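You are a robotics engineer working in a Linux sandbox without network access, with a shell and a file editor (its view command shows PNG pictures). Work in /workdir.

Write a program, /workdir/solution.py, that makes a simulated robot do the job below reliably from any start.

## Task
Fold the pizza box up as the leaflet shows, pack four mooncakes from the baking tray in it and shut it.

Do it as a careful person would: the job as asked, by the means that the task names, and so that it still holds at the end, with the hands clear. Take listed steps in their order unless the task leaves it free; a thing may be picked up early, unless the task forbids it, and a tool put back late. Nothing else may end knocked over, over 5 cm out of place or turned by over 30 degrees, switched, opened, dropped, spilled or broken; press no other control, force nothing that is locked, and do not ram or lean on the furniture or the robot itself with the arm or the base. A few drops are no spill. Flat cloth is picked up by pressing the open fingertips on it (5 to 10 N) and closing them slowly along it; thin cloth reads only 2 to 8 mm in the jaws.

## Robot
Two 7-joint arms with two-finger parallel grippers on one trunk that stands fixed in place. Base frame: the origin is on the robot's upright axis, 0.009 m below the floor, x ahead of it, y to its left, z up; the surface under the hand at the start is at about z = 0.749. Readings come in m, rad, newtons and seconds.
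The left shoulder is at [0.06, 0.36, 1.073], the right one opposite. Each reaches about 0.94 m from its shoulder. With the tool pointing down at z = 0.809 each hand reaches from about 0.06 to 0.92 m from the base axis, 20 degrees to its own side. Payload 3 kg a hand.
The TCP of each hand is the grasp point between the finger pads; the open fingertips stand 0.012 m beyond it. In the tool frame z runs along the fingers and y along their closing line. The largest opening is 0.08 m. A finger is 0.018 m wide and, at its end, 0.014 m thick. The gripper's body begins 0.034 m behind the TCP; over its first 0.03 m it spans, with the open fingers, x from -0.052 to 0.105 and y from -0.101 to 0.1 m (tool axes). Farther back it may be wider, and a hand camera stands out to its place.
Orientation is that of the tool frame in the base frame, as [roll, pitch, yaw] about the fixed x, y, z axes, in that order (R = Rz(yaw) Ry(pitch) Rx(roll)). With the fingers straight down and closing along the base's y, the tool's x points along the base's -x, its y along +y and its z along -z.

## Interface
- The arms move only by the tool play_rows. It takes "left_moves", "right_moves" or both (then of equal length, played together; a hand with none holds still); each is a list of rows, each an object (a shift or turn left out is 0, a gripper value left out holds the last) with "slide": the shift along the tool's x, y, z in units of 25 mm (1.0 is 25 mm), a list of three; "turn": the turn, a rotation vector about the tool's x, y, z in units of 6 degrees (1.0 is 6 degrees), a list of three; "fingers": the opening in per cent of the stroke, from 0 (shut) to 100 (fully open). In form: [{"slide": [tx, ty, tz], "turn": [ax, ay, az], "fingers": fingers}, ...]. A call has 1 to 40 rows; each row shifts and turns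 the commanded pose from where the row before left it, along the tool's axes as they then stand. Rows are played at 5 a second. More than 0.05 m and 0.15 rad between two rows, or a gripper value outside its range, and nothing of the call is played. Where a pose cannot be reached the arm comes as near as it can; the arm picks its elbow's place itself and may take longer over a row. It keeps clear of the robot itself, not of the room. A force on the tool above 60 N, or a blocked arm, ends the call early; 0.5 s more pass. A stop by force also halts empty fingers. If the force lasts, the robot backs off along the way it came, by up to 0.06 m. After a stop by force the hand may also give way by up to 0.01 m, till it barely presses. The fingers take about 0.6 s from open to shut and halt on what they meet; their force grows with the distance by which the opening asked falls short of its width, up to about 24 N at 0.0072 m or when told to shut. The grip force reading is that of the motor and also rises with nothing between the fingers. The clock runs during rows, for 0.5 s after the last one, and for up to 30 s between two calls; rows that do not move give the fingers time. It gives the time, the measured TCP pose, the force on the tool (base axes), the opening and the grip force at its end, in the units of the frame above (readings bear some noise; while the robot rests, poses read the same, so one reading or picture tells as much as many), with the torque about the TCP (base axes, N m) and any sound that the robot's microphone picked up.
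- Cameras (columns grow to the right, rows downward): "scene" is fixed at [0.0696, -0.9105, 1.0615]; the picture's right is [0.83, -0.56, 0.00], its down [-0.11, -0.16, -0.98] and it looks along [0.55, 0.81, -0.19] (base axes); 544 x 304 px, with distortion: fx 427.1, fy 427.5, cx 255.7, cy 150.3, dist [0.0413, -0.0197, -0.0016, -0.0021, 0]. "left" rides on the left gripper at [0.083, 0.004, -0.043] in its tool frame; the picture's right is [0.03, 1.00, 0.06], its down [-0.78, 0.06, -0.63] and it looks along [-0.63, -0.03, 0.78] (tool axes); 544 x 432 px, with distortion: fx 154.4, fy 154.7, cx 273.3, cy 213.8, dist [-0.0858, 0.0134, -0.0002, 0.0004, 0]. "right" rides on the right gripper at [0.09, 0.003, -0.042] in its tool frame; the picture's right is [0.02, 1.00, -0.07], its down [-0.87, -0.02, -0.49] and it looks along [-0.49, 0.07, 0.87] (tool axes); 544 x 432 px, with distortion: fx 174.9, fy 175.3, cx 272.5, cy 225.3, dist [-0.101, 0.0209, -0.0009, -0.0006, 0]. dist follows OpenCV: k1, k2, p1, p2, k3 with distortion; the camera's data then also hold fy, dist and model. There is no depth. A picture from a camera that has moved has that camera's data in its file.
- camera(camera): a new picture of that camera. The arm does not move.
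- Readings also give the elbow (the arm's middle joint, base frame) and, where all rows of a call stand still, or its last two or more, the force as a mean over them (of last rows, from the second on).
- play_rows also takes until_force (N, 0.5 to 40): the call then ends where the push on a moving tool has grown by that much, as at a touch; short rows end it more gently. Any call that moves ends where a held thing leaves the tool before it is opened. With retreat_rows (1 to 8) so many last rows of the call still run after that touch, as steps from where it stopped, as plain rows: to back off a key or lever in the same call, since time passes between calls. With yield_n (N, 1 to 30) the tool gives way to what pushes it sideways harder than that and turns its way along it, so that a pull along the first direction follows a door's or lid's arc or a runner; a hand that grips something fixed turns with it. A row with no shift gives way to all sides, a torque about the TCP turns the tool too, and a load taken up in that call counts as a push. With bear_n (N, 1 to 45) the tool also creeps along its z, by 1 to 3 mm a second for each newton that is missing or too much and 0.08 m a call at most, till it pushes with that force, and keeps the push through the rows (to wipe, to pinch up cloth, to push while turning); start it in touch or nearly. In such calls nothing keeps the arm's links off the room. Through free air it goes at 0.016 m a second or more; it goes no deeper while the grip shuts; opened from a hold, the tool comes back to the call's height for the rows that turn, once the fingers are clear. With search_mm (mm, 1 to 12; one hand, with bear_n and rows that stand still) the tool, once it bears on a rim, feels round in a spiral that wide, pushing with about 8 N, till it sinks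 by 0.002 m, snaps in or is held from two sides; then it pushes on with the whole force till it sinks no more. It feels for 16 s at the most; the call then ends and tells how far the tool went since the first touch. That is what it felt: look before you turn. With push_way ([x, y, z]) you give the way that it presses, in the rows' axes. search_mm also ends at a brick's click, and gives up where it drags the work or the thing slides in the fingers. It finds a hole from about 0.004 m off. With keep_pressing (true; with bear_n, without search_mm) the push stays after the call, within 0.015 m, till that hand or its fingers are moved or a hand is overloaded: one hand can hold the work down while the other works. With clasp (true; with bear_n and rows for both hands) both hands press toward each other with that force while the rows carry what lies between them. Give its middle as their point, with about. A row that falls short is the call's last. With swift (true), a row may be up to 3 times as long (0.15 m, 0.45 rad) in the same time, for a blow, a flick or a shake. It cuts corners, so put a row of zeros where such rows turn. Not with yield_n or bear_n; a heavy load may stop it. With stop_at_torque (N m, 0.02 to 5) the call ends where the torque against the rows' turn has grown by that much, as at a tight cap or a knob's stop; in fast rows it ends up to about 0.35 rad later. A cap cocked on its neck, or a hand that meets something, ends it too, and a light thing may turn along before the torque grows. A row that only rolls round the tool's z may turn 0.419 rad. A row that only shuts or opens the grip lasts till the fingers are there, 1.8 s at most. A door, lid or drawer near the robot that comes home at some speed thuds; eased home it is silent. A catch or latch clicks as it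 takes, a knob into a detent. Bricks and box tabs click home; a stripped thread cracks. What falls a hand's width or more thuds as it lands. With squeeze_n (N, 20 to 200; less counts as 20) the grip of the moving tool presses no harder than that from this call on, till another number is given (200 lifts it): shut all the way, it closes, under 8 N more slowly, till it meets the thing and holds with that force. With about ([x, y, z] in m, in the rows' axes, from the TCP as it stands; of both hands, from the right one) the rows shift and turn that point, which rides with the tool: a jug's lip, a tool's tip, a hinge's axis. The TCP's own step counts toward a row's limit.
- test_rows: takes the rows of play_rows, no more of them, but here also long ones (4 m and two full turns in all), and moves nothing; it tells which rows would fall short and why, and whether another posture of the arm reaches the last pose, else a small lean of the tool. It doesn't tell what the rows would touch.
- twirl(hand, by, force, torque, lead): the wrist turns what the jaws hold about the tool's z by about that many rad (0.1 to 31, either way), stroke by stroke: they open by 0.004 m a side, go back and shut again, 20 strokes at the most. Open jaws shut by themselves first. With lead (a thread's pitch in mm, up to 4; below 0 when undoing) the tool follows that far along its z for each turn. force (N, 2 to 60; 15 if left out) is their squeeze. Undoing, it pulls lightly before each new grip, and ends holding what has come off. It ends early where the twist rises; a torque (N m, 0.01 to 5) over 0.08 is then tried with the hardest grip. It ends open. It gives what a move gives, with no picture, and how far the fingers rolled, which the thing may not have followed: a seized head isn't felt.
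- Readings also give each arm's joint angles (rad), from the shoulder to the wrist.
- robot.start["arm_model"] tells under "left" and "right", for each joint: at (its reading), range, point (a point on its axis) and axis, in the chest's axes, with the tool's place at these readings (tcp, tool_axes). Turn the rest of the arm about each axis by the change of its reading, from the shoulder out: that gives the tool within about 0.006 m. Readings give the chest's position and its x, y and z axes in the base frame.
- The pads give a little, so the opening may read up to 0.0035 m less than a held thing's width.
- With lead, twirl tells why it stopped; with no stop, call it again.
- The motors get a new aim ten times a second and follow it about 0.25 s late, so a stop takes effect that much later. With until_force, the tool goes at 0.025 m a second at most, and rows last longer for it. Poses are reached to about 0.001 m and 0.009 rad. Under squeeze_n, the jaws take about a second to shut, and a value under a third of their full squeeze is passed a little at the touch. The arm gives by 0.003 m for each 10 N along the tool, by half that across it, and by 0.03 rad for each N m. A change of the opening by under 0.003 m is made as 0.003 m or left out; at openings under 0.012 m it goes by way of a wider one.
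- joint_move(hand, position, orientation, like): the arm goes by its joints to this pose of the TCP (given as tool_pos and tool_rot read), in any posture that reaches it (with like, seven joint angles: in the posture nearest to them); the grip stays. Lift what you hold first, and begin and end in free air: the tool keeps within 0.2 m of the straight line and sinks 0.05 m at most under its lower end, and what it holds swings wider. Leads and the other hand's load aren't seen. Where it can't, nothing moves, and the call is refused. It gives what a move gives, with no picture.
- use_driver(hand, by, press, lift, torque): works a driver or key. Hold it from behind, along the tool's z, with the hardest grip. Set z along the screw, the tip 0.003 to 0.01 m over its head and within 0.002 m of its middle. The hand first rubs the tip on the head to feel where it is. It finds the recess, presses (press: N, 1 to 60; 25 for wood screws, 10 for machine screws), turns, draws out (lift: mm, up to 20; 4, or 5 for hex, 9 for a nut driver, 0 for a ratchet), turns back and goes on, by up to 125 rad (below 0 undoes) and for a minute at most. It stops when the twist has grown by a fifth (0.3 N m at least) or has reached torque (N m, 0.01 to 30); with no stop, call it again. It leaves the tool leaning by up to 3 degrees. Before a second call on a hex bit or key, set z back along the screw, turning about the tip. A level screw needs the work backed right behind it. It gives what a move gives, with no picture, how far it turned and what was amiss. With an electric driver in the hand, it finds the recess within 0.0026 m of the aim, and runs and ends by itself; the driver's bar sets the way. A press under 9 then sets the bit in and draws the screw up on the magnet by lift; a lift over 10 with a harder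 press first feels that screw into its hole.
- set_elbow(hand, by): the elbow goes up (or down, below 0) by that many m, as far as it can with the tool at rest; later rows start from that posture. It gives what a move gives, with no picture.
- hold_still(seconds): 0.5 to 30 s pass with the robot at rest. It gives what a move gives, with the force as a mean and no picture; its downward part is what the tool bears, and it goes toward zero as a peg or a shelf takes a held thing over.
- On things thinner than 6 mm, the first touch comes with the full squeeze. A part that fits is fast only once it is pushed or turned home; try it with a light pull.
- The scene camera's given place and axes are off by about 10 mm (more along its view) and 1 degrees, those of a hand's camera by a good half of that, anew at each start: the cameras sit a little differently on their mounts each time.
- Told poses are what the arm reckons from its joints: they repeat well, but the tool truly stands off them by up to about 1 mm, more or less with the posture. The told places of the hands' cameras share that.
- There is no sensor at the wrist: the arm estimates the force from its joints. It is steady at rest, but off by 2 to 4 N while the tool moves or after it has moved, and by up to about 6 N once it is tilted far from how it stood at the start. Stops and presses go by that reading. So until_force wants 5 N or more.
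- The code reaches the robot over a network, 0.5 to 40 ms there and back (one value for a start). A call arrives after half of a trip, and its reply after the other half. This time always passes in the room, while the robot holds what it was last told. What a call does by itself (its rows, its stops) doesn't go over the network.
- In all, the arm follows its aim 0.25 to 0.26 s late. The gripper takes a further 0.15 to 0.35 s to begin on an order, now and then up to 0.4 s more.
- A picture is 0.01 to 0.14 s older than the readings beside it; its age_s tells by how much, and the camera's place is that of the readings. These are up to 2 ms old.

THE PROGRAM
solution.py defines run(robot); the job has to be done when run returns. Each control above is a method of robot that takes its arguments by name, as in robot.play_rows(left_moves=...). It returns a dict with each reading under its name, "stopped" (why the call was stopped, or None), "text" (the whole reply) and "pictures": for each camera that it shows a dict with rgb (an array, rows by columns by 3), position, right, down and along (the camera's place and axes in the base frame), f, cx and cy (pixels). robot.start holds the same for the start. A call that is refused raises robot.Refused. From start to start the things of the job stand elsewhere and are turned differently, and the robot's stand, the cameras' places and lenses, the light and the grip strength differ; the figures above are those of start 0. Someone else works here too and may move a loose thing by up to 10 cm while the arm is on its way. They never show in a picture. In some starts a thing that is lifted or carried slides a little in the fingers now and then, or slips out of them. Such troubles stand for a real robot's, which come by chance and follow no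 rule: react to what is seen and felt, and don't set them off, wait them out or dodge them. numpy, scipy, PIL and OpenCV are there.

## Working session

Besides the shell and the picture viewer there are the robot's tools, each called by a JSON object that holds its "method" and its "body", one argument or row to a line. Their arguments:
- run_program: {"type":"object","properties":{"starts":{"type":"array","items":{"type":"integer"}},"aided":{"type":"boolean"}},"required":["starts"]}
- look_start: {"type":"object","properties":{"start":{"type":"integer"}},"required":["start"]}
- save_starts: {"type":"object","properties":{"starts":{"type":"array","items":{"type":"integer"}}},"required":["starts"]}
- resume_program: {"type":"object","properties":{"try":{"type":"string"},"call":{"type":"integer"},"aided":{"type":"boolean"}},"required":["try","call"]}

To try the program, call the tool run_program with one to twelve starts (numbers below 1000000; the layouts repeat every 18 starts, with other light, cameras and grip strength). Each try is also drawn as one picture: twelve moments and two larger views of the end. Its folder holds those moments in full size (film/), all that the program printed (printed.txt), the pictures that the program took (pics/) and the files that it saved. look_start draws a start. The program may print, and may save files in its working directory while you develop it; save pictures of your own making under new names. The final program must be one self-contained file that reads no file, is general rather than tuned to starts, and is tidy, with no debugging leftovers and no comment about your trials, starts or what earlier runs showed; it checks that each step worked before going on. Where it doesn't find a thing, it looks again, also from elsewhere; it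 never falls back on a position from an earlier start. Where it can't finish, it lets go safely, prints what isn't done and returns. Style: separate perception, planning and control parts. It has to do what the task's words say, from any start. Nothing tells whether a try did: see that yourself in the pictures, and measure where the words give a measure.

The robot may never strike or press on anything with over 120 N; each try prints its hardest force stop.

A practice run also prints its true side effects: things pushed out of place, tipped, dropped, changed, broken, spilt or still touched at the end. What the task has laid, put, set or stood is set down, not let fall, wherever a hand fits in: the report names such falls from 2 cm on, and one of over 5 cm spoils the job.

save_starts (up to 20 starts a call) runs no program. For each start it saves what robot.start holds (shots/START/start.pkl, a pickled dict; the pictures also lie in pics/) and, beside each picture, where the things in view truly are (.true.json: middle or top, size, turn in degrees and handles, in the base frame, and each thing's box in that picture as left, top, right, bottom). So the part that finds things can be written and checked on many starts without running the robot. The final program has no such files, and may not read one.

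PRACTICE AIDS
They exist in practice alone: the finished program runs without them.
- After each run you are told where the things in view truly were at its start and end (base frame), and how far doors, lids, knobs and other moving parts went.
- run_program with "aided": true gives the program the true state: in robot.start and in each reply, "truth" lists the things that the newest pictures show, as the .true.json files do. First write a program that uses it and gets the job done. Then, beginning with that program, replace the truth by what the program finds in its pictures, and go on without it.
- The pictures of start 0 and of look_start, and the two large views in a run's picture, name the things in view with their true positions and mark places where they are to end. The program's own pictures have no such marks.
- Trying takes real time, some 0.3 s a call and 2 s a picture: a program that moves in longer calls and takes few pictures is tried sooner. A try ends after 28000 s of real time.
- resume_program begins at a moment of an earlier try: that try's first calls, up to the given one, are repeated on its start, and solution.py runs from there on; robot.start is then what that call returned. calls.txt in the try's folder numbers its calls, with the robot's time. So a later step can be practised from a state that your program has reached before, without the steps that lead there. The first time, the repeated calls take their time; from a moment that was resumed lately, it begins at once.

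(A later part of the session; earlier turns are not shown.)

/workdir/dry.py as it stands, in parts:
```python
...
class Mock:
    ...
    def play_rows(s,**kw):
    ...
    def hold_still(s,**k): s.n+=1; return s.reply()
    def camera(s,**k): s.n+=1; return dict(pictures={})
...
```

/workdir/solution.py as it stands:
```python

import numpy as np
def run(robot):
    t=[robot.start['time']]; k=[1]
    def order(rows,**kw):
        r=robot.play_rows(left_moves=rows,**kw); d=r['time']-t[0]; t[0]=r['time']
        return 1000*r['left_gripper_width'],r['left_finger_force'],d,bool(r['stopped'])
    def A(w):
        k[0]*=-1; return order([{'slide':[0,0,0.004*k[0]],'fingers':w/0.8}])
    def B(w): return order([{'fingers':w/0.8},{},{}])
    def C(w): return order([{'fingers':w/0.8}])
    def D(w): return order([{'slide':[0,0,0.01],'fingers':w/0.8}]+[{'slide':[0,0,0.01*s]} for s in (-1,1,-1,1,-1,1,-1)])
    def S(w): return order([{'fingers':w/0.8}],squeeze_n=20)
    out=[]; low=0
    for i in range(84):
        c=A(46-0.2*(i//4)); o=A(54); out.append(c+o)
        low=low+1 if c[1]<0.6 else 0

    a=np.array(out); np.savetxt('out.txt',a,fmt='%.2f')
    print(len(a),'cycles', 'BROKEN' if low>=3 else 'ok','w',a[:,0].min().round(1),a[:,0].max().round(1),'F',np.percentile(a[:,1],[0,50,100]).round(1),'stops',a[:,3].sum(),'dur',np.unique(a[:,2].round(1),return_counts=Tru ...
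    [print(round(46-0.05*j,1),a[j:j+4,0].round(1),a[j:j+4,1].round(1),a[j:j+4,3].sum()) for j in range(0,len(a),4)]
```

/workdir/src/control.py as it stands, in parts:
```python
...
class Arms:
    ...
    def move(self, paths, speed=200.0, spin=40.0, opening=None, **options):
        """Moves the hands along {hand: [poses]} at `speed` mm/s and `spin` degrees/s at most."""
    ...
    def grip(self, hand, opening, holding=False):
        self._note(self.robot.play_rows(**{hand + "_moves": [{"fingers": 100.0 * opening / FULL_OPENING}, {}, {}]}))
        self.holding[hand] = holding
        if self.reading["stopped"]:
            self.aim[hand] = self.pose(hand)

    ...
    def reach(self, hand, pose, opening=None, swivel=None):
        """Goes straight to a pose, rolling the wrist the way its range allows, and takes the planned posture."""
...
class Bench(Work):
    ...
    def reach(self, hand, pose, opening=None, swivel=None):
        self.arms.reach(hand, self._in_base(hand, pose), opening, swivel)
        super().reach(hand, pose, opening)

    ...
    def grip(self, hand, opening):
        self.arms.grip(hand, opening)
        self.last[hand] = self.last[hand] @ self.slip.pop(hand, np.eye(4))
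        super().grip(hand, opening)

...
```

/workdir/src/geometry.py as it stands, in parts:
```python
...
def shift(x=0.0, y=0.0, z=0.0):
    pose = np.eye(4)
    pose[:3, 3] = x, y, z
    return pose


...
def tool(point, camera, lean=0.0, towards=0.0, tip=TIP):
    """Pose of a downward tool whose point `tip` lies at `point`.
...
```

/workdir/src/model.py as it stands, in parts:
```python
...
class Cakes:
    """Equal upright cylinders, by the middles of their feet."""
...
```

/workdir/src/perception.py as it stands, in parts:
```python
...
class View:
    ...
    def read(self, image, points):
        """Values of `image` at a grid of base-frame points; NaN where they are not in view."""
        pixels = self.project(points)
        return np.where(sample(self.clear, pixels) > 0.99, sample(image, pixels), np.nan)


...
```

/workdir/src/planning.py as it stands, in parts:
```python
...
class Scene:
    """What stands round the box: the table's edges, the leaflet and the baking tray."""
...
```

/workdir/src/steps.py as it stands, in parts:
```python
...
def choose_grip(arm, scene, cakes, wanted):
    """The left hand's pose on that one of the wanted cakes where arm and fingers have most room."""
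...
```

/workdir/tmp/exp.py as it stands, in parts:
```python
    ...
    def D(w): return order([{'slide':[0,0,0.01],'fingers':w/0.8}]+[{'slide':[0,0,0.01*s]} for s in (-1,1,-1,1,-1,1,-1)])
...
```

```bash
cd /workdir && for d in runs/06[0-8]*; do [ -f $d/log.txt ] && python3 - $d <<'E'
import sys,re
L=open(sys.argv[1]+'/log.txt').read()
if '== 13' not in L: sys.exit()
L=L[L.index('== 13'):].split('\n'); out=[]; D=None; prev=None
for l in L:
    m=re.search(r'CAKES \S+ D(\S+) h\S+ \[(0\.\d+)',l)
    if m: D=m.groups()
    m=re.search(r' l \S+,(\d+) e .* w([\d.]+)(/([\d.]+))?',l)
    if m:
        w=float(m[2])
        if prev and prev>50 and w<50 and m[4]: out.append('%s/%s%s'%(m[2],m[4],'!' if 'stopped' in l else ''))
        prev=w
print(sys.argv[1][5:],D,*out)
E
done
```

```text
060_start14 None
060_start2 ('49.1', '0.05') 46.9/4.7 46.9/5.4 46.7/4.9 46.6/4.4
060_start6 ('43.5', '0.045') 41.6/4.4 41.6/7.0 41.3/4.8 40.8/5.0
064_start0 ('45.8', '0.047') 44.3/2.9 44.3/2.5 44.0/2.1 44.3/3.2
064_start1 ('52.2', '0.052') 49.7/5.9 49.7/4.8 49.7/6.9
064_start3 ('49.4', '0.049') 47.4/0.9! 46.2/3.1 45.9/2.5 46.2/2.1! 45.6/2.7
064_start4 ('45.2', '0.046') 42.3/2.9! 42.7/1.7 43.0/1.7! 42.3/2.3!
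064_start5 ('50.3', '0.051') 48.4/1.2! 47.2/2.7 47.6/1.5 47.6/2.8 47.6/2.0
068_start25 ('47.5', '0.048') 46.0/6.4 45.8/5.2 46.0/4.1 45.8/6.1
068_start28 ('51.1', '0.052') 49.8/5.7 49.6/5.7 49.8/5.0
068_start29 ('49.6', '0.049') 47.7/2.8 47.3/3.0 47.9/3.0 47.3/2.3
068_start33 ('43.4', '0.045') 41.3/4.5 41.6/4.8 40.3/5.3! 41.6/5.6
068_start34 ('47.6', '0.05') 47.5/9.3 47.5/9.0 47.5/10.2 47.0/9.9
068_start35 ('47.8', '0.048') 46.2/5.3 46.5/3.2 45.9/5.2 45.9/4.1
```

```bash
cd /workdir && for s in 068_start34 064_start4 068_start25; do ./lg $s 13 14 110 | sed 's/ #[^a-z]*//' | grep -v LOOK | sed -n '9,19p'; done
```

```text
258 l -376,180,87 e 0.3,-0.5,-0.1 F -1,1,-1 w80
260 CAKES 0.69 D47.6 h21.6 [0.05, 0.05, 0.024] 4 scores 0.74 0.71 0.57 0.51 err 1.1 0.8 1.9 0.4
261 l -386,119,50 e 0.5,-0.0,0.5 F -1,1,0 w59
263 CAKES 0.83 D47.6 h21.6 [0.05, 0.05, 0.024] 4 scores 0.60 0.55 0.49 0.27 err 1.5 3.2 1.8
264 l -386,121,14 e 0.5,0.1,-0.0 F -1,-1,-0 w59
265 l -387,120,14 e -0.1,-0.5,0.3 F -1,-1,-1 w47.5/9.3
266 l -387,120,50 e -0.1,-0.1,0.8 F -1,1,-2 w47.5/9.8
267 l -140,29,49 e 0.3,-0.6,0.3 F -1,-1,-1 w47.5/9.8
269 l 29,31,70 e -0.6,0.7,-0.5 F -1,-0,-2 w47.5/8.8
270 l 30,31,13 e -0.4,0.6,0.4 F -1,-1,-1 w47.5/10.3
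271 l 30,30,13 e -0.4,0.5,0.1 F -1,-1,-0 w54
250 l -326,149,95 e -0.2,0.4,0.4 F -2,-2,2 w80
252 CAKES 0.76 D45.2 h17.0 [0.046, 0.046, 0.022] 4 scores 0.86 0.86 0.86 0.80 err 1.8 1.8 1.6 1.5
253 l -380,174,50 e 0.2,0.5,0.3 F -1,-1,1 w56
254 CAKES 0.74 D45.2 h17.0 [0.046, 0.046, 0.022] 4 scores 0.76 0.67 0.67 0.35 err 2.7 4.0 2.2
255 l -380,174,14 e 0.0,0.8,0.6 F -1,-1,1 w56
256 l -379,174,14 e 0.0,0.0,0.0 F -1,-1,1 w42.3/2.9stopped in row 3 (left hand): the he
257 l -380,174,50 e -0.2,0.0,-0.6 F -2,-0,0 w42.3/2.6
258 l -139,30,48 e 1.1,0.2,-0.2 F -1,-1,-1 w42.3/2.4
259 l 29,30,70 e -1.0,0.5,-0.2 F -2,-1,0 w42.3/2.7
260 l 30,31,13 e -0.2,0.9,-0.1 F -1,0,3 w42.7/3.4
261 l 30,31,13 e -0.2,0.7,-0.0 F -1,0,1 w52.5/0.1
258 l -412,37,85 e 0.4,0.4,-0.4 F -2,0,0 w80
260 CAKES 0.73 D47.5 h19.7 [0.048, 0.048, 0.022] 4 scores 0.82 0.80 0.79 0.76 err 0.1 0.3 1.1 0.4
261 l -382,35,49 e -0.4,0.4,-0.1 F -2,2,1 w58
262 CAKES 0.78 D47.5 h19.7 [0.048, 0.048, 0.022] 4 scores 0.72 0.63 0.56 0.46 err 1.2 0.6 0.8 0.9
263 l -381,35,14 e 0.3,0.2,0.3 F -0,-0,1 w58
264 l -381,35,14 e 0.2,-0.0,0.3 F -0,-0,1 w46.0/6.4
265 l -381,36,49 e 0.4,0.6,-0.0 F -0,1,0 w46.0/6.8
266 l -140,30,49 e 0.2,0.4,0.9 F -1,-1,0 w46.0/6.9
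268 l 30,31,70 e -0.4,0.6,0.2 F -1,-0,-1 w46.0/6.7
269 l 29,30,13 e -0.5,-0.2,0.6 F -1,1,1 w46.0/6.4
270 l 29,30,13 e -0.6,-0.2,0.4 F -1,1,1 w55
```

```bash
cd /workdir && cat > tmp/exp2.py <<'E'
import sys
src='\n\n'.join(open(f'/workdir/src/{p}.py').read() for p in ['geometry','model','perception','planning','steps','control','job'])
open('/workdir/solution.py','w').write(src+'''
def run(robot):
    job=Job(robot); arms=job.arms; f=open('out.txt','w'); t=[0]; k=[1]
    arms.reach(RIGHT,PARKED[RIGHT])
    tray=[x for x in robot.start['truth'] if x['name'] in('baking tray','mooncake')]
    c=np.mean([x['centre'] for x in tray],axis=0)*1000
    arms.reach(LEFT,tool(c+(0,0,200),180),80)
    T=[x for x in robot.camera(camera='left')['truth'] if x['name']=='mooncake']
    D=T[0]['size'][0]*1000
    cakes=Cakes([[x['centre'][0]*1000,x['centre'][1]*1000,x['foot_top_z'][0]*1000] for x in T],D/2)
    def note(r,tag):
        arms.reading=r; d=r['time']-t[0]; t[0]=r['time']; w,F=1000*r['left_gripper_width'],r['left_finger_force']
        f.write('%s%.1f/%.1f%s '%(tag,w,F,'!' if r['stopped'] else '')+('(%.1fs) '%d if tag else '')); return w,F
    def A(w):
        k[0]*=-1; return note(robot.play_rows(left_moves=[{'slide':[0,0,0.004*k[0]],'fingers':w/0.8}]),'A%.1f:'%w)
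    def B(w): return note(robot.play_rows(left_moves=[{'fingers':w/0.8},{},{}]),'B%.1f:'%w)
    def S(w): return note(robot.play_rows(left_moves=[{'fingers':w/0.8},{},{}],squeeze_n=20),'S%.1f:'%w)
    def H(s=0.5): return note(robot.hold_still(seconds=s),'')
    def N(): f.write('\\n'); f.flush()
    for j,foot in enumerate(cakes.feet):
        pose=choose_grip(job.kinematics[LEFT],Scene([],shift(5000),shift(5000)),cakes,[foot])
        arms.reach(LEFT,shift(z=40)@pose,D+9); arms.move({LEFT:[pose]},60.)
        f.write('== cake %d D%.0f\\n'%(j,D))
'''+''.join('        '+l+'\n' for l in sys.stdin.read().split('\n'))+'''
        arms.aim[LEFT]=arms.pose(LEFT); arms.grip(LEFT,D+9); arms.move({LEFT:[shift(z=40)@pose]},60.)
''')
E
python3 tmp/exp2.py <<'E'
for i in range(16):
    A(D-[0.6,1.5,3.5,5][j]-0.1*(i%8)); H(); H(); A(D+9); N()
E
```

```text
(no output)
```

{"method": "run_program", "body": {
  "starts": [33,34],
  "aided": true
}}

```text
start 33: the program ran to its end; ended at 305 s after 279 calls; force stops 0; side effects: mooncake broken; mooncake broken; mooncake broken; mooncake broken; picture: runs/078_start33/film.png
truly, at the start (base frame, m): pizza box middle [0.459, -0.28, 0.74], turned 167.0 degrees; mooncake middle [0.383, 0.006, 0.754], turned 45.0 degrees; pizza box inside top [0.458, -0.281, 0.742], turned 167.0 degrees; mooncake middle [0.483, 0.022, 0.754], turned -43.0 degrees; mooncake middle [0.364, 0.099, 0.754], turned 12.0 degrees; mooncake middle [0.438, 0.097, 0.754], turned 51.0 degrees; baking tray middle [0.426, 0.062, 0.745], turned 100.0 degrees; pizza box left side middle [0.562, -0.304, 0.74], turned to 0.0 degrees (shut 90.0, open 0.0); pizza box back wall middle [0.433, -0.387, 0.74], turned to -0.0 degrees (shut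 90.0, open 0.0); pizza box front wall middle [0.484, -0.172, 0.74], turned to -0.0 degrees (shut 90.0, open 0.0); pizza box right side middle [0.356, -0.255, 0.74], turned to 0.0 degrees (shut 90.0, open 0.0); pizza box left back ear middle [0.536, -0.411, 0.74], turned to 0.0 degrees (shut 90.0, open 0.0); pizza box wall top middle [0.49, -0.145, 0.74], turned to -0.0 degrees (shut 90.0, open 0.0); pizza box left front ear middle [0.587, -0.194, 0.74], turned to -0.0 degrees (shut 90.0, open 0.0); pizza box right back ear middle [0.331, -0.363, 0.74], turned to 0.0 degrees (shut 90.0, open 0.0); pizza box right front ear middle [0.382, -0.146, 0.74], turned to -0.0 degrees (shut 90.0, open 0.0)
truly, at the end (base frame, m): pizza box middle [0.459, -0.28, 0.74], turned 167.0 degrees; mooncake middle [0.385, 0.006, 0.754], turned 44.0 degrees; pizza box inside top [0.458, -0.281, 0.742], turned 167.0 degrees; mooncake middle [0.483, 0.022, 0.754], turned -42.0 degrees; mooncake middle [0.364, 0.1, 0.754], turned 12.0 degrees; mooncake middle [0.437, 0.098, 0.754], turned 48.0 degrees; baking tray middle [0.426, 0.062, 0.745], turned 100.0 degrees; pizza box inner wall middle [0.496, -0.119, 0.74], turned to 0.0 degrees (shut 90.0, open 0.0); pizza box wall top middle [0.49, -0.145, 0.74], turned to -0.0 degrees (shut 90.0, open 0.0); pizza box right front ear middle [0.382, -0.146, 0.74], turned to -0.0 degrees (shut 90.0, open 0.0); pizza box front wall middle [0.484, -0.172, 0.74], turned to -0.0 degrees (shut 90.0, open 0.0); pizza box left lid wing middle [0.502, -0.515, 0.74], turned to 0.0 degrees (shut 90.0, open 0.0); pizza box lid middle [0.409, -0.49, 0.74], turned to 0.0 degrees (shut 90.0, open 0.0); pizza box lid flap middle [0.386, -0.588, 0.74], turned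 to 0.0 degrees (shut 90.0, open 0.0); pizza box left front ear middle [0.587, -0.194, 0.74], turned to -0.0 degrees (shut 90.0, open 0.0); pizza box left back ear middle [0.536, -0.411, 0.74], turned to 0.0 degrees (shut 90.0, open 0.0)
truly, parts that move: pizza box left side turns from 90 (shut) to 0 (open) degrees: 0 at the start, 0 to 0 on the way, 0 at the end; pizza box back wall turns from 90 (shut) to 0 (open) degrees: -0 at the start, -0 to -0 on the way, -0 at the end; pizza box front wall turns from 90 (shut) to 0 (open) degrees: -0 at the start, -0 to -0 on the way, -0 at the end; pizza box right side turns from 90 (shut) to 0 (open) degrees: 0 at the start, 0 to 0 on the way, 0 at the end; pizza box left back ear turns from 90 (shut) to 0 (open) degrees: 0 at the start, 0 to 0 on the way, 0 at the end; pizza box wall top turns from 90 (shut) to 0 (open) degrees: -0 at the start, -0 to -0 on the way, -0 at the end; pizza box left front ear turns from 90 (shut) to 0 (open) degrees: -0 at the start, -0 to -0 on the way, -0 at the end; pizza box right back ear turns from 90 (shut) to 0 (open) degrees: 0 at the start, 0 to 0 on the way, 0 at the end

start 34: the program ran to its end; ended at 321 s after 281 calls; force stops 0; side effects: none; picture: runs/078_start34/film.png
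truly, at the start (base frame, m): pizza box middle [0.491, -0.081, 0.75], turned 171.0 degrees; mooncake middle [0.617, 0.208, 0.764], turned 54.0 degrees; pizza box inside top [0.49, -0.083, 0.751], turned 171.0 degrees; mooncake middle [0.537, 0.237, 0.764], turned -169.0 degrees; mooncake middle [0.64, 0.281, 0.764], turned 94.0 degrees; mooncake middle [0.566, 0.328, 0.764], turned -151.0 degrees; baking tray middle [0.586, 0.26, 0.754], turned 59.0 degrees; pizza box right side middle [0.386, -0.065, 0.75], turned to 0.0 degrees (shut 90.0, open 0.0); pizza box right front ear middle [0.404, 0.046, 0.75], turned to -0.0 degrees (shut 90.0, open 0.0); pizza box right back ear middle [0.37, -0.174, 0.75], turned to 0.0 degrees (shut 90.0, open 0.0); pizza box front wall middle [0.508, 0.028, 0.75], turned to -0.0 degrees (shut 90.0, open 0.0); pizza box back wall middle [0.474, -0.191, 0.75], turned to -0.0 degrees (shut 90.0, open 0.0); pizza box wall top middle [0.512, 0.055, 0.75], turned to -0.0 degrees (shut 90.0, open 0.0); blue tray middle [0.536, 0.657, 0.768], turned -57.0 degrees; pizza box inner wall middle [0.516, 0.082, 0.75], turned to 0.0 degrees (shut 90.0, open 0.0); pizza box left side middle [0.595, -0.098, 0.75], turned to 0.0 degrees (shut 90.0, open 0.0)
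truly, at the end (base frame, m): pizza box middle [0.491, -0.081, 0.75], turned 171.0 degrees; mooncake middle [0.617, 0.208, 0.764], turned 54.0 degrees; pizza box inside top [0.49, -0.083, 0.751], turned 171.0 degrees; mooncake middle [0.537, 0.237, 0.764], turned -169.0 degrees; mooncake middle [0.64, 0.28, 0.764], turned 94.0 degrees; mooncake middle [0.565, 0.327, 0.764], turned -151.0 degrees; baking tray middle [0.586, 0.26, 0.754], turned 59.0 degrees; pizza box inner wall middle [0.516, 0.082, 0.75], turned to 0.0 degrees (shut 90.0, open 0.0); pizza box wall top middle [0.512, 0.055, 0.75], turned to -0.0 degrees (shut 90.0, open 0.0); pizza box front wall middle [0.508, 0.028, 0.75], turned to -0.0 degrees (shut 90.0, open 0.0); pizza box left front ear middle [0.612, 0.014, 0.75], turned to -0.0 degrees (shut 90.0, open 0.0); pizza box right front ear middle [0.404, 0.046, 0.75], turned to -0.0 degrees (shut 90.0, open 0.0); blue tray middle [0.536, 0.657, 0.768], turned -57.0 degrees; pizza box lid flap middle [0.442, -0.395, 0.75], turned to 0.0 degrees (shut 90.0, open 0.0); pizza box left lid wing middle [0.551, -0.313, 0.75], turned to 0.0 degrees (shut 90.0, open 0.0); pizza box lid middle [0.458, -0.295, 0.75], turned to 0.0 degrees (shut 90.0, open 0.0)
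truly, parts that move: pizza box right side turns from 90 (shut) to 0 (open) degrees: 0 at the start, 0 to 0 on the way, 0 at the end; pizza box right front ear turns from 90 (shut) to 0 (open) degrees: -0 at the start, -0 to -0 on the way, -0 at the end; pizza box right back ear turns from 90 (shut) to 0 (open) degrees: 0 at the start, 0 to 0 on the way, 0 at the end; pizza box front wall turns from 90 (shut) to 0 (open) degrees: -0 at the start, -0 to -0 on the way, -0 at the end; pizza box back wall turns from 90 (shut) to 0 (open) degrees: -0 at the start, -0 to -0 on the way, -0 at the end; pizza box wall top turns from 90 (shut) to 0 (open) degrees: -0 at the start, -0 to -0 on the way, -0 at the end; pizza box inner wall turns from 90 (shut) to 0 (open) degrees: 0 at the start, 0 to 0 on the way, 0 at the end; pizza box left side turns from 90 (shut) to 0 (open) degrees: 0 at the start, 0 to 0 on the way, 0 at the end
```

```bash
cd /workdir && paste <(cut -d'A' -f1,2 runs/078_start33/out.txt) <(cut -d'A' -f1,2 runs/078_start34/out.txt)
```

```text
== cake 0 D45	== cake 0 D50
A44.4:44.5/1.6 (16.0s) 44.5/1.8 44.5/0.9 	A49.4:49.1/0.8 (18.8s) 49.1/0.2 49.1/0.8 
A44.3:44.2/0.0 (1.6s) 44.2/0.0 44.2/0.0 	A49.3:49.4/0.8 (1.1s) 49.4/0.3 49.4/0.3 
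A44.2:44.2/0.0 (1.1s) 44.2/0.0 44.2/0.1 	A49.2:49.4/0.4 (0.9s) 49.4/0.3 49.4/0.0 
A44.1:44.2/0.1 (1.1s) 44.2/0.0 44.2/0.1 	A49.1:49.4/0.2 (5.5s) 49.4/0.1 49.4/0.4 
A44.0:44.2/0.0 (1.1s) 44.2/0.0 44.2/0.0 	A49.0:49.4/0.0 (1.1s) 49.4/0.1 49.4/0.1 
A43.9:44.2/0.0 (1.1s) 44.2/0.1 44.2/0.1 	A48.9:49.4/0.1 (1.1s) 49.4/0.0 49.4/0.0 
A43.8:43.2/0.0 (1.1s) 43.2/0.0 43.2/0.0 	A48.8:48.9/1.4 (0.9s) 48.9/1.2 48.9/1.7 
A43.7:43.2/0.0 (1.1s) 43.2/0.1 43.2/0.2 	A48.7:49.1/0.5 (5.5s) 49.1/1.2 49.1/0.2 
A44.4:44.2/0.1 (1.1s) 44.2/0.0 44.2/0.0 	A49.4:49.1/0.7 (0.9s) 49.1/0.7 49.1/0.6 
A44.3:44.2/0.0 (1.1s) 44.2/0.0 44.2/0.1 	A49.3:49.4/0.6 (0.9s) 49.4/0.6 49.4/0.3 
A44.2:44.2/0.1 (1.1s) 44.2/0.0 44.2/0.1 	A49.2:49.4/0.8 (0.9s) 49.4/0.5 49.4/0.6 
A44.1:44.2/0.0 (1.1s) 44.2/0.1 44.2/0.0 	A49.1:49.4/0.0 (0.9s) 49.4/0.1 49.4/0.1 
A44.0:44.2/0.0 (1.1s) 44.2/0.1 44.2/0.0 	A49.0:49.4/0.0 (1.3s) 49.4/0.1 49.4/0.1 
A43.9:44.2/0.0 (0.9s) 44.2/0.1 44.2/0.1 	A48.9:49.4/0.0 (1.1s) 49.4/0.0 49.4/0.1 
A43.8:43.2/0.0 (1.1s) 43.2/0.0 43.2/0.1 	A48.8:48.9/1.2 (0.9s) 48.9/1.7 48.9/1.7 
A43.7:43.2/0.0 (1.1s) 43.2/0.0 43.2/0.1 	A48.7:49.1/1.0 (5.5s) 49.1/0.9 49.1/0.8 
== cake 1 D45	== cake 1 D50
A43.5:43.8/1.3 (6.8s) 43.5/1.1 43.5/1.2 	A48.5:48.9/2.7 (7.7s) 48.9/2.2 48.9/2.8 
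A43.4:37.1/10.3! (1.2s) 43.8/0.0 43.8/0.1 	A48.4:46.4/28.1 (0.9s) 48.6/0.1 48.6/2.1 
A43.3:43.8/0.1 (1.2s) 43.8/0.1 43.8/0.0 	A48.3:48.6/2.9 (1.2s) 48.6/2.7 48.6/3.6 
A43.2:43.8/0.1 (1.2s) 43.8/0.0 43.8/0.0 	A48.2:45.6/26.2 (1.1s) 45.6/26.2 45.6/25.7 
A43.1:42.6/0.1 (1.2s) 42.6/0.1 42.6/0.0 	A48.1:48.6/3.8 (0.9s) 48.6/3.6 48.6/3.5 
A43.0:42.6/0.1 (1.2s) 42.6/0.1 42.6/0.2 	A48.0:48.6/3.6 (1.1s) 48.6/3.5 48.6/4.2 
A42.9:42.6/0.0 (1.2s) 42.6/0.1 42.6/0.1 	A47.9:48.6/3.9 (1.0s) 48.6/3.7 48.6/3.8 
A42.8:42.6/0.0 (1.2s) 42.6/0.0 42.6/0.0 	A47.8:48.6/3.6 (1.1s) 48.6/3.7 48.6/3.6 
A43.5:43.8/0.1 (1.2s) 43.8/0.0 43.8/0.1 	A48.5:48.1/6.1 (1.1s) 48.1/7.0 48.1/6.5 
A43.4:43.8/0.0 (1.2s) 43.8/0.0 43.8/0.0 	A48.4:48.9/3.1 (1.1s) 48.9/3.1 48.9/2.1 
A43.3:43.8/0.0 (1.2s) 43.8/0.1 43.8/0.0 	A48.3:45.9/26.6 (0.9s) 48.9/0.7 45.6/26.1 
A43.2:43.8/0.1 (1.2s) 43.8/0.0 43.8/0.0 	A48.2:46.2/27.8 (0.9s) 45.6/26.1 45.6/25.5 
A43.1:42.6/0.0 (1.2s) 42.6/0.1 42.6/0.1 	A48.1:48.6/3.5 (1.1s) 48.6/3.6 48.6/3.4 
A43.0:42.6/0.2 (1.0s) 42.6/0.1 42.6/0.1 	A48.0:48.6/3.8 (1.1s) 48.6/3.8 48.6/3.2 
A42.9:42.6/0.0 (1.2s) 42.6/0.1 42.6/0.0 	A47.9:48.6/3.7 (1.1s) 48.6/4.0 48.6/3.5 
A42.8:42.6/0.2 (1.0s) 42.6/0.0 42.6/0.0 	A47.8:48.6/3.4 (1.1s) 48.6/3.5 48.6/3.6 
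== cake 2 D45	== cake 2 D50
A41.5:35.8/12.7! (8.0s) 41.9/0.1 41.9/0.0 	A46.5:47.8/8.0 (7.6s) 47.8/8.1 47.8/8.6 
A41.4:41.0/0.0 (1.1s) 41.0/0.1 41.0/0.0 	A46.4:47.8/7.1 (1.3s) 47.8/7.9 47.8/7.8 
A41.3:41.0/0.0 (1.1s) 41.0/0.1 41.0/0.2 	A46.3:48.1/7.2 (0.9s) 48.1/7.4 48.1/7.5 
A41.2:41.0/0.0 (0.9s) 41.0/0.1 41.0/0.0 	A46.2:48.1/7.6 (1.1s) 48.1/7.2 48.1/7.1 
A41.1:41.0/0.0 (1.1s) 41.0/0.2 41.0/0.0 	A46.1:47.8/9.6 (0.9s) 47.5/9.1 47.5/9.2 
A41.0:41.0/0.2 (1.1s) 41.0/0.0 41.0/0.0 	A46.0:47.8/9.6 (1.1s) 47.5/9.1 47.5/9.8 
A40.9:41.0/0.1 (1.1s) 41.0/0.0 41.0/0.0 	A45.9:47.5/9.4 (1.1s) 47.5/9.7 47.5/9.4 
A40.8:41.0/0.1 (1.1s) 41.0/0.1 41.0/0.0 	A45.8:47.5/9.7 (1.1s) 47.5/9.7 47.5/9.4 
A41.5:41.9/0.0 (1.1s) 41.9/0.0 41.9/0.1 	A46.5:47.8/8.8 (1.1s) 47.8/8.6 47.8/8.1 
A41.4:41.0/0.0 (1.3s) 41.0/0.1 41.0/0.0 	A46.4:47.8/9.3 (1.1s) 47.8/8.6 47.8/9.1 
A41.3:41.0/0.0 (1.1s) 41.0/0.0 41.0/0.1 	A46.3:47.5/8.6 (1.3s) 47.5/9.0 47.5/9.7 
A41.2:41.0/0.0 (1.1s) 41.0/0.1 41.0/0.0 	A46.2:47.8/9.1 (1.3s) 47.8/9.2 47.8/9.3 
A41.1:41.0/0.0 (1.1s) 41.0/0.2 41.0/0.0 	A46.1:47.8/7.7 (0.9s) 47.8/8.2 47.8/7.9 
A41.0:41.0/0.0 (1.1s) 41.0/0.0 41.0/0.1 	A46.0:47.8/9.3 (1.1s) 47.5/9.7 47.5/9.7 
A40.9:41.0/0.2 (1.1s) 41.0/0.0 41.0/0.1 	A45.9:47.5/9.2 (1.1s) 47.5/10.0 47.5/9.5 
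A40.8:41.0/0.0 (1.1s) 41.0/0.1 41.0/0.1 	A45.8:47.8/9.7 (1.1s) 47.5/9.4 47.5/9.3 
== cake 3 D45	== cake 3 D50
A40.0:34.6/13.0! (6.1s) 39.7/0.0 39.7/0.1 	A45.0:47.0/13.3 (7.6s) 47.0/12.6 47.0/12.7 
A39.9:39.7/0.1 (1.1s) 39.7/0.2 39.7/0.0 	A44.9:47.0/12.0 (1.1s) 47.0/11.7 47.0/11.8 
A39.8:39.7/0.1 (1.1s) 39.7/0.1 39.7/0.1 	A44.8:46.7/14.0 (1.1s) 46.7/13.9 46.7/13.9 
A39.7:39.7/0.1 (1.1s) 39.7/0.1 39.7/0.1 	A44.7:47.0/12.5 (1.1s) 47.0/12.3 47.0/12.4 
A39.6:39.7/0.1 (1.1s) 39.7/0.0 39.7/0.2 	A44.6:46.7/14.2 (1.1s) 46.7/13.9 46.7/14.2 
A39.5:39.7/0.0 (1.1s) 39.7/0.1 39.7/0.0 	A44.5:47.0/13.5 (1.4s) 47.0/13.4 47.0/13.3 
A39.4:39.7/0.0 (1.1s) 39.7/0.0 39.7/0.0 	A44.4:46.7/14.3 (1.1s) 46.7/13.6 46.7/14.0 
A39.3:39.7/0.1 (1.1s) 39.7/0.1 39.7/0.0 	A44.3:46.7/14.2 (1.8s) 46.7/14.6 46.7/14.3 
A40.0:39.7/0.1 (1.1s) 39.7/0.1 39.7/0.0 	A45.0:47.0/11.8 (1.1s) 47.0/12.6 47.0/12.7 
A39.9:39.7/0.1 (1.1s) 39.7/0.1 39.7/0.1 	A44.9:47.0/12.3 (1.2s) 47.0/12.3 47.0/12.5 
A39.8:39.7/0.1 (1.1s) 39.7/0.1 39.7/0.1 	A44.8:47.0/12.9 (1.1s) 47.0/12.8 47.0/12.8 
A39.7:39.7/0.0 (1.1s) 39.7/0.0 39.7/0.1 	A44.7:47.0/14.4 (1.1s) 46.7/13.3 46.7/13.3 
A39.6:39.7/0.2 (0.9s) 39.7/0.0 39.7/0.0 	A44.6:47.0/13.4 (1.1s) 47.0/13.9 47.0/13.5 
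A39.5:39.7/0.1 (1.1s) 39.7/0.0 39.7/0.0 	A44.5:47.0/12.2 (2.0s) 47.0/12.7 47.0/12.6 
A39.4:39.7/0.0 (1.1s) 39.7/0.0 39.7/0.0 	A44.4:47.0/12.8 (1.1s) 47.0/13.3 47.0/12.7 
A39.3:39.7/0.0 (1.1s) 39.7/0.2 39.7/0.0 	A44.3:47.0/13.4 (1.1s) 47.0/12.9 47.0/13.3 
```

```bash
cd /workdir && python3 tmp/exp2.py <<'E'
rng=np.random.default_rng(j)
for i in range(110):
    f_=A if j%2 else B
    f_(D-rng.uniform(0.6,3.8)); H(); f_(D+rng.uniform(8,11)); N()
E
sed -i "s/'A%.1f:'/'A%.2f:'/; s/'B%.1f:'/'B%.2f:'/" solution.py
```

```text
(no output)
```

{"method": "run_program", "body": {
  "starts": [34],
  "aided": true
}}

```text
start 34: the program ran to its end; ended at 1755 s after 1344 calls; force stops 1, the hardest at 60 N; side effects: none; picture: runs/079_start34/film.png
truly, at the start (base frame, m): pizza box middle [0.491, -0.081, 0.75], turned 171.0 degrees; mooncake middle [0.617, 0.208, 0.764], turned 54.0 degrees; pizza box inside top [0.49, -0.083, 0.751], turned 171.0 degrees; mooncake middle [0.537, 0.237, 0.764], turned -169.0 degrees; mooncake middle [0.64, 0.281, 0.764], turned 94.0 degrees; mooncake middle [0.566, 0.328, 0.764], turned -151.0 degrees; baking tray middle [0.586, 0.26, 0.754], turned 59.0 degrees; pizza box right side middle [0.386, -0.065, 0.75], turned to 0.0 degrees (shut 90.0, open 0.0); pizza box right front ear middle [0.404, 0.046, 0.75], turned to -0.0 degrees (shut 90.0, open 0.0); pizza box right back ear middle [0.37, -0.174, 0.75], turned to 0.0 degrees (shut 90.0, open 0.0); pizza box front wall middle [0.508, 0.028, 0.75], turned to -0.0 degrees (shut 90.0, open 0.0); pizza box back wall middle [0.474, -0.191, 0.75], turned to -0.0 degrees (shut 90.0, open 0.0); pizza box wall top middle [0.512, 0.055, 0.75], turned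 to -0.0 degrees (shut 90.0, open 0.0); blue tray middle [0.536, 0.657, 0.768], turned -57.0 degrees; pizza box inner wall middle [0.516, 0.082, 0.75], turned to 0.0 degrees (shut 90.0, open 0.0); pizza box left side middle [0.595, -0.098, 0.75], turned to 0.0 degrees (shut 90.0, open 0.0)
truly, at the end (base frame, m): pizza box middle [0.491, -0.081, 0.75], turned 171.0 degrees; mooncake middle [0.576, 0.26, 0.764], turned -166.0 degrees; pizza box inside top [0.49, -0.083, 0.751], turned 171.0 degrees; mooncake middle [0.618, 0.207, 0.764], turned 53.0 degrees; mooncake middle [0.64, 0.282, 0.764], turned 90.0 degrees; mooncake middle [0.571, 0.324, 0.764], turned -147.0 degrees; baking tray middle [0.588, 0.262, 0.754], turned 57.0 degrees; pizza box inner wall middle [0.516, 0.082, 0.75], turned to 0.0 degrees (shut 90.0, open 0.0); pizza box wall top middle [0.512, 0.055, 0.75], turned to -0.0 degrees (shut 90.0, open 0.0); pizza box front wall middle [0.508, 0.028, 0.75], turned to -0.0 degrees (shut 90.0, open 0.0); pizza box left front ear middle [0.612, 0.014, 0.75], turned to -0.0 degrees (shut 90.0, open 0.0); pizza box right front ear middle [0.404, 0.046, 0.75], turned to -0.0 degrees (shut 90.0, open 0.0); blue tray middle [0.536, 0.657, 0.768], turned -57.0 degrees; pizza box lid flap middle [0.442, -0.395, 0.75], turned to 0.0 degrees (shut 90.0, open 0.0); pizza box left lid wing middle [0.551, -0.313, 0.75], turned to 0.0 degrees (shut 90.0, open 0.0); pizza box lid middle [0.458, -0.295, 0.75], turned to 0.0 degrees (shut 90.0, open 0.0)
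truly, parts that move: pizza box right side turns from 90 (shut) to 0 (open) degrees: 0 at the start, 0 to 0 on the way, 0 at the end; pizza box right front ear turns from 90 (shut) to 0 (open) degrees: -0 at the start, -0 to -0 on the way, -0 at the end; pizza box right back ear turns from 90 (shut) to 0 (open) degrees: 0 at the start, 0 to 0 on the way, 0 at the end; pizza box front wall turns from 90 (shut) to 0 (open) degrees: -0 at the start, -0 to -0 on the way, -0 at the end; pizza box back wall turns from 90 (shut) to 0 (open) degrees: -0 at the start, -0 to -0 on the way, -0 at the end; pizza box wall top turns from 90 (shut) to 0 (open) degrees: -0 at the start, -0 to -0 on the way, -0 at the end; pizza box inner wall turns from 90 (shut) to 0 (open) degrees: 0 at the start, 0 to 0 on the way, 0 at the end; pizza box left side turns from 90 (shut) to 0 (open) degrees: 0 at the start, 0 to 0 on the way, 0 at the end
```

```bash
cd /workdir && cat > tmp/q.py <<'E'
import re,numpy as np,cv2
R=[]
for l in open('/workdir/runs/079_start34/out.txt'):
    m=re.match(r'([AB])([\d.]+):([\d.]+)/([\d.]+)(!?) \(([\d.]+)s\) ([\d.]+)/([\d.]+)!? [AB]([\d.]+):([\d.]+)',l)
    if m: R.append([m[1]=='A',*map(float,m.group(2,3,4,6,7,8,9,10)),m[5]=='!'])
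R=np.array(R); prev=np.r_[0,R[:-1,8]]
im=np.full((800,1300,3),255,np.uint8)
for r,p in zip(R,prev):
    x=int((r[1]-46)*350)+30; bad=max(r[3],r[6])>13
    col=(0,0,255) if bad else (255,0,0) if r[0] else (0,150,0)
    cv2.circle(im,(x,int(390-min(max(r[3],r[6]) if bad else (r[3]+r[6])/2,12.5)*30)),3,col,-1)
    ph=(p-r[1]+0.5)%1-0.5
    cv2.circle(im,(x,int(600-ph*350)),3,col,-1)
for a in np.arange(46,49.6,0.5): cv2.putText(im,'%.1f'%a,(int((a-46)*350)+15,410),0,0.5,(0,0,0))
for F in range(0,13,2): cv2.putText(im,str(F),(0,395-F*30),0,0.5,(0,0,0))
cv2.imwrite('/workdir/tmp/a.png',im)
for r,p in zip(R,prev):
    if max(r[3],r[6])>13 or r[9]: print('AB'[1-int(r[0])],p,r[1:7],r[9])
E
python3 tmp/q.py
```

```text
B 60.5 [47.46 45.4  27.6   1.4  45.4  27.5 ] 1.0
B 61.3 [47.21 47.8   3.7   1.5  48.1   5.  ] 1.0
B 59.1 [47.57 45.4  27.9   1.3  45.4  27.9 ] 1.0
B 58.6 [47.39 45.4  27.3   1.3  45.4  27.7 ] 1.0
B 60.5 [47.99 45.6  25.9   1.7  45.6  25.6 ] 0.0
B 60.2 [48.07 45.6  25.8   1.8  45.6  26.5 ] 0.0
B 60.5 [47.12 45.6  29.4   1.4  45.1  29.  ] 1.0
B 58.3 [47.1 47.8  4.4  1.5 48.1  5.2] 1.0
B 58.9 [47.52 45.4  27.3   1.4  45.4  27.6 ] 1.0
B 58.6 [47.63 45.4  26.8   1.1  45.4  26.7 ] 1.0
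B 60.5 [48.07 48.6   0.6   1.9  48.6  13.5 ] 0.0
B 60.5 [47.26 45.4  27.5   1.7  45.4  27.3 ] 1.0
B 60.8 [47.6 45.4 27.3  1.3 45.4 26.6] 1.0
B 58.6 [47.25 45.4  27.6   1.3  45.4  27.1 ] 1.0
B 59.9 [48.56 48.9   0.1   7.3  46.2  26.1 ] 0.0
B 59.7 [47.6 45.6 26.8  2.2 45.6 28. ] 1.0
B 59.7 [48.15 45.6  25.6   1.8  45.6  25.6 ] 0.0
B 58.6 [48.29 45.6  26.3   1.5  45.6  25.6 ] 0.0
B 60.8 [48.38 49.1   1.2   2.2  46.7  28.1 ] 0.0
B 60.8 [47.51 48.1   3.4   1.5  48.3   4.9 ] 1.0
B 60.5 [48.1 45.6 26.5  1.2 45.6 27.3] 1.0
B 59.4 [48.38 49.1   0.9   2.3  45.9  24.9 ] 0.0
B 59.1 [47.99 45.6  26.4   1.4  45.6  26.6 ] 1.0
B 58.6 [47.44 45.9  29.4   1.6  45.6  28.4 ] 1.0
B 59.4 [47.97 45.6  26.6   1.2  45.6  26.8 ] 1.0
B 59.1 [47.91 45.6  27.3   1.4  45.6  27.6 ] 1.0
B 59.7 [47.4 45.9 29.   1.6 45.6 28.4] 1.0
B 59.1 [47.58 45.6  28.3   1.3  45.6  27.4 ] 1.0
B 58.6 [47.25 45.9  29.3   1.7  45.6  28.3 ] 1.0
A 59.1 [47.87 48.1   0.    1.6  48.3   4.  ] 1.0
A 59.7 [47.46 45.1  26.8   1.3  45.1  26.2 ] 1.0
A 61.0 [46.88 47.5  13.2   1.1  47.3   3.4 ] 0.0
A 59.1 [47.82 45.6  26.3   0.9  48.6   1.6 ] 0.0
A 58.1 [47.82 44.8  23.7   1.2  48.6   2.1 ] 1.0
A 59.4 [46.92 47.8   4.2   1.5  47.8   5.2 ] 1.0
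A 59.9 [46.78 47.   12.    0.9  44.6  26.2 ] 0.0
A 59.7 [47.54 44.8  24.6   1.3  48.1   9.8 ] 1.0
A 58.6 [47.15 44.8  26.2   1.4  44.8  26.3 ] 1.0
A 59.4 [46.94 44.8  26.1   1.5  44.8  27.2 ] 1.0
A 59.9 [47.6 47.8  0.1  1.7 47.8  0.1] 1.0
A 59.7 [47.34 45.1  26.1   1.4  45.1  26.2 ] 1.0
```

View /workdir/tmp/a.png

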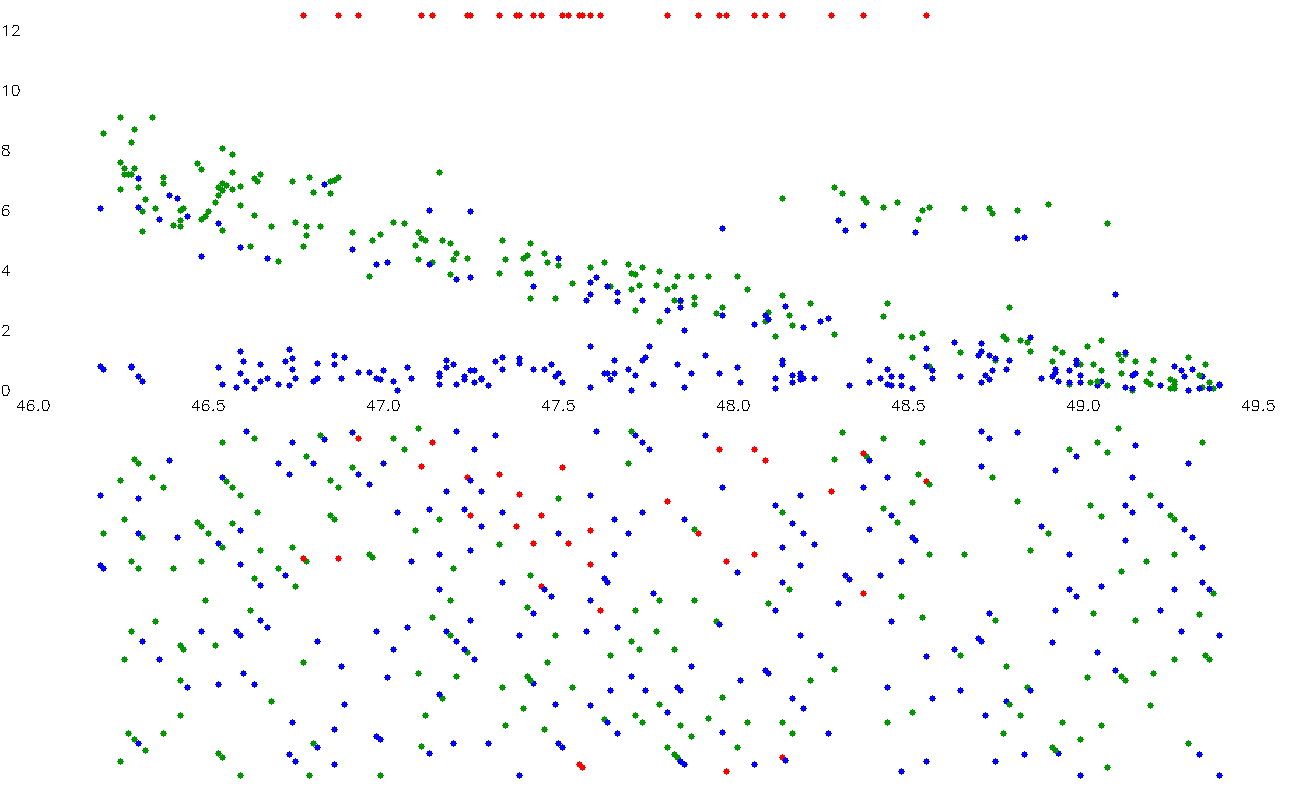

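```bash
cd /workdir && python3 tmp/exp2.py <<'E'
for i in range(14 if j<2 else 25):
    w,F=B(D-[6,7.5,6,7][j]-(0.6*i if j<2 else 0.04*i)); w,F=H(); B(D+9); N()
    if F<0.5: break
E
```

```text
(no output)
```

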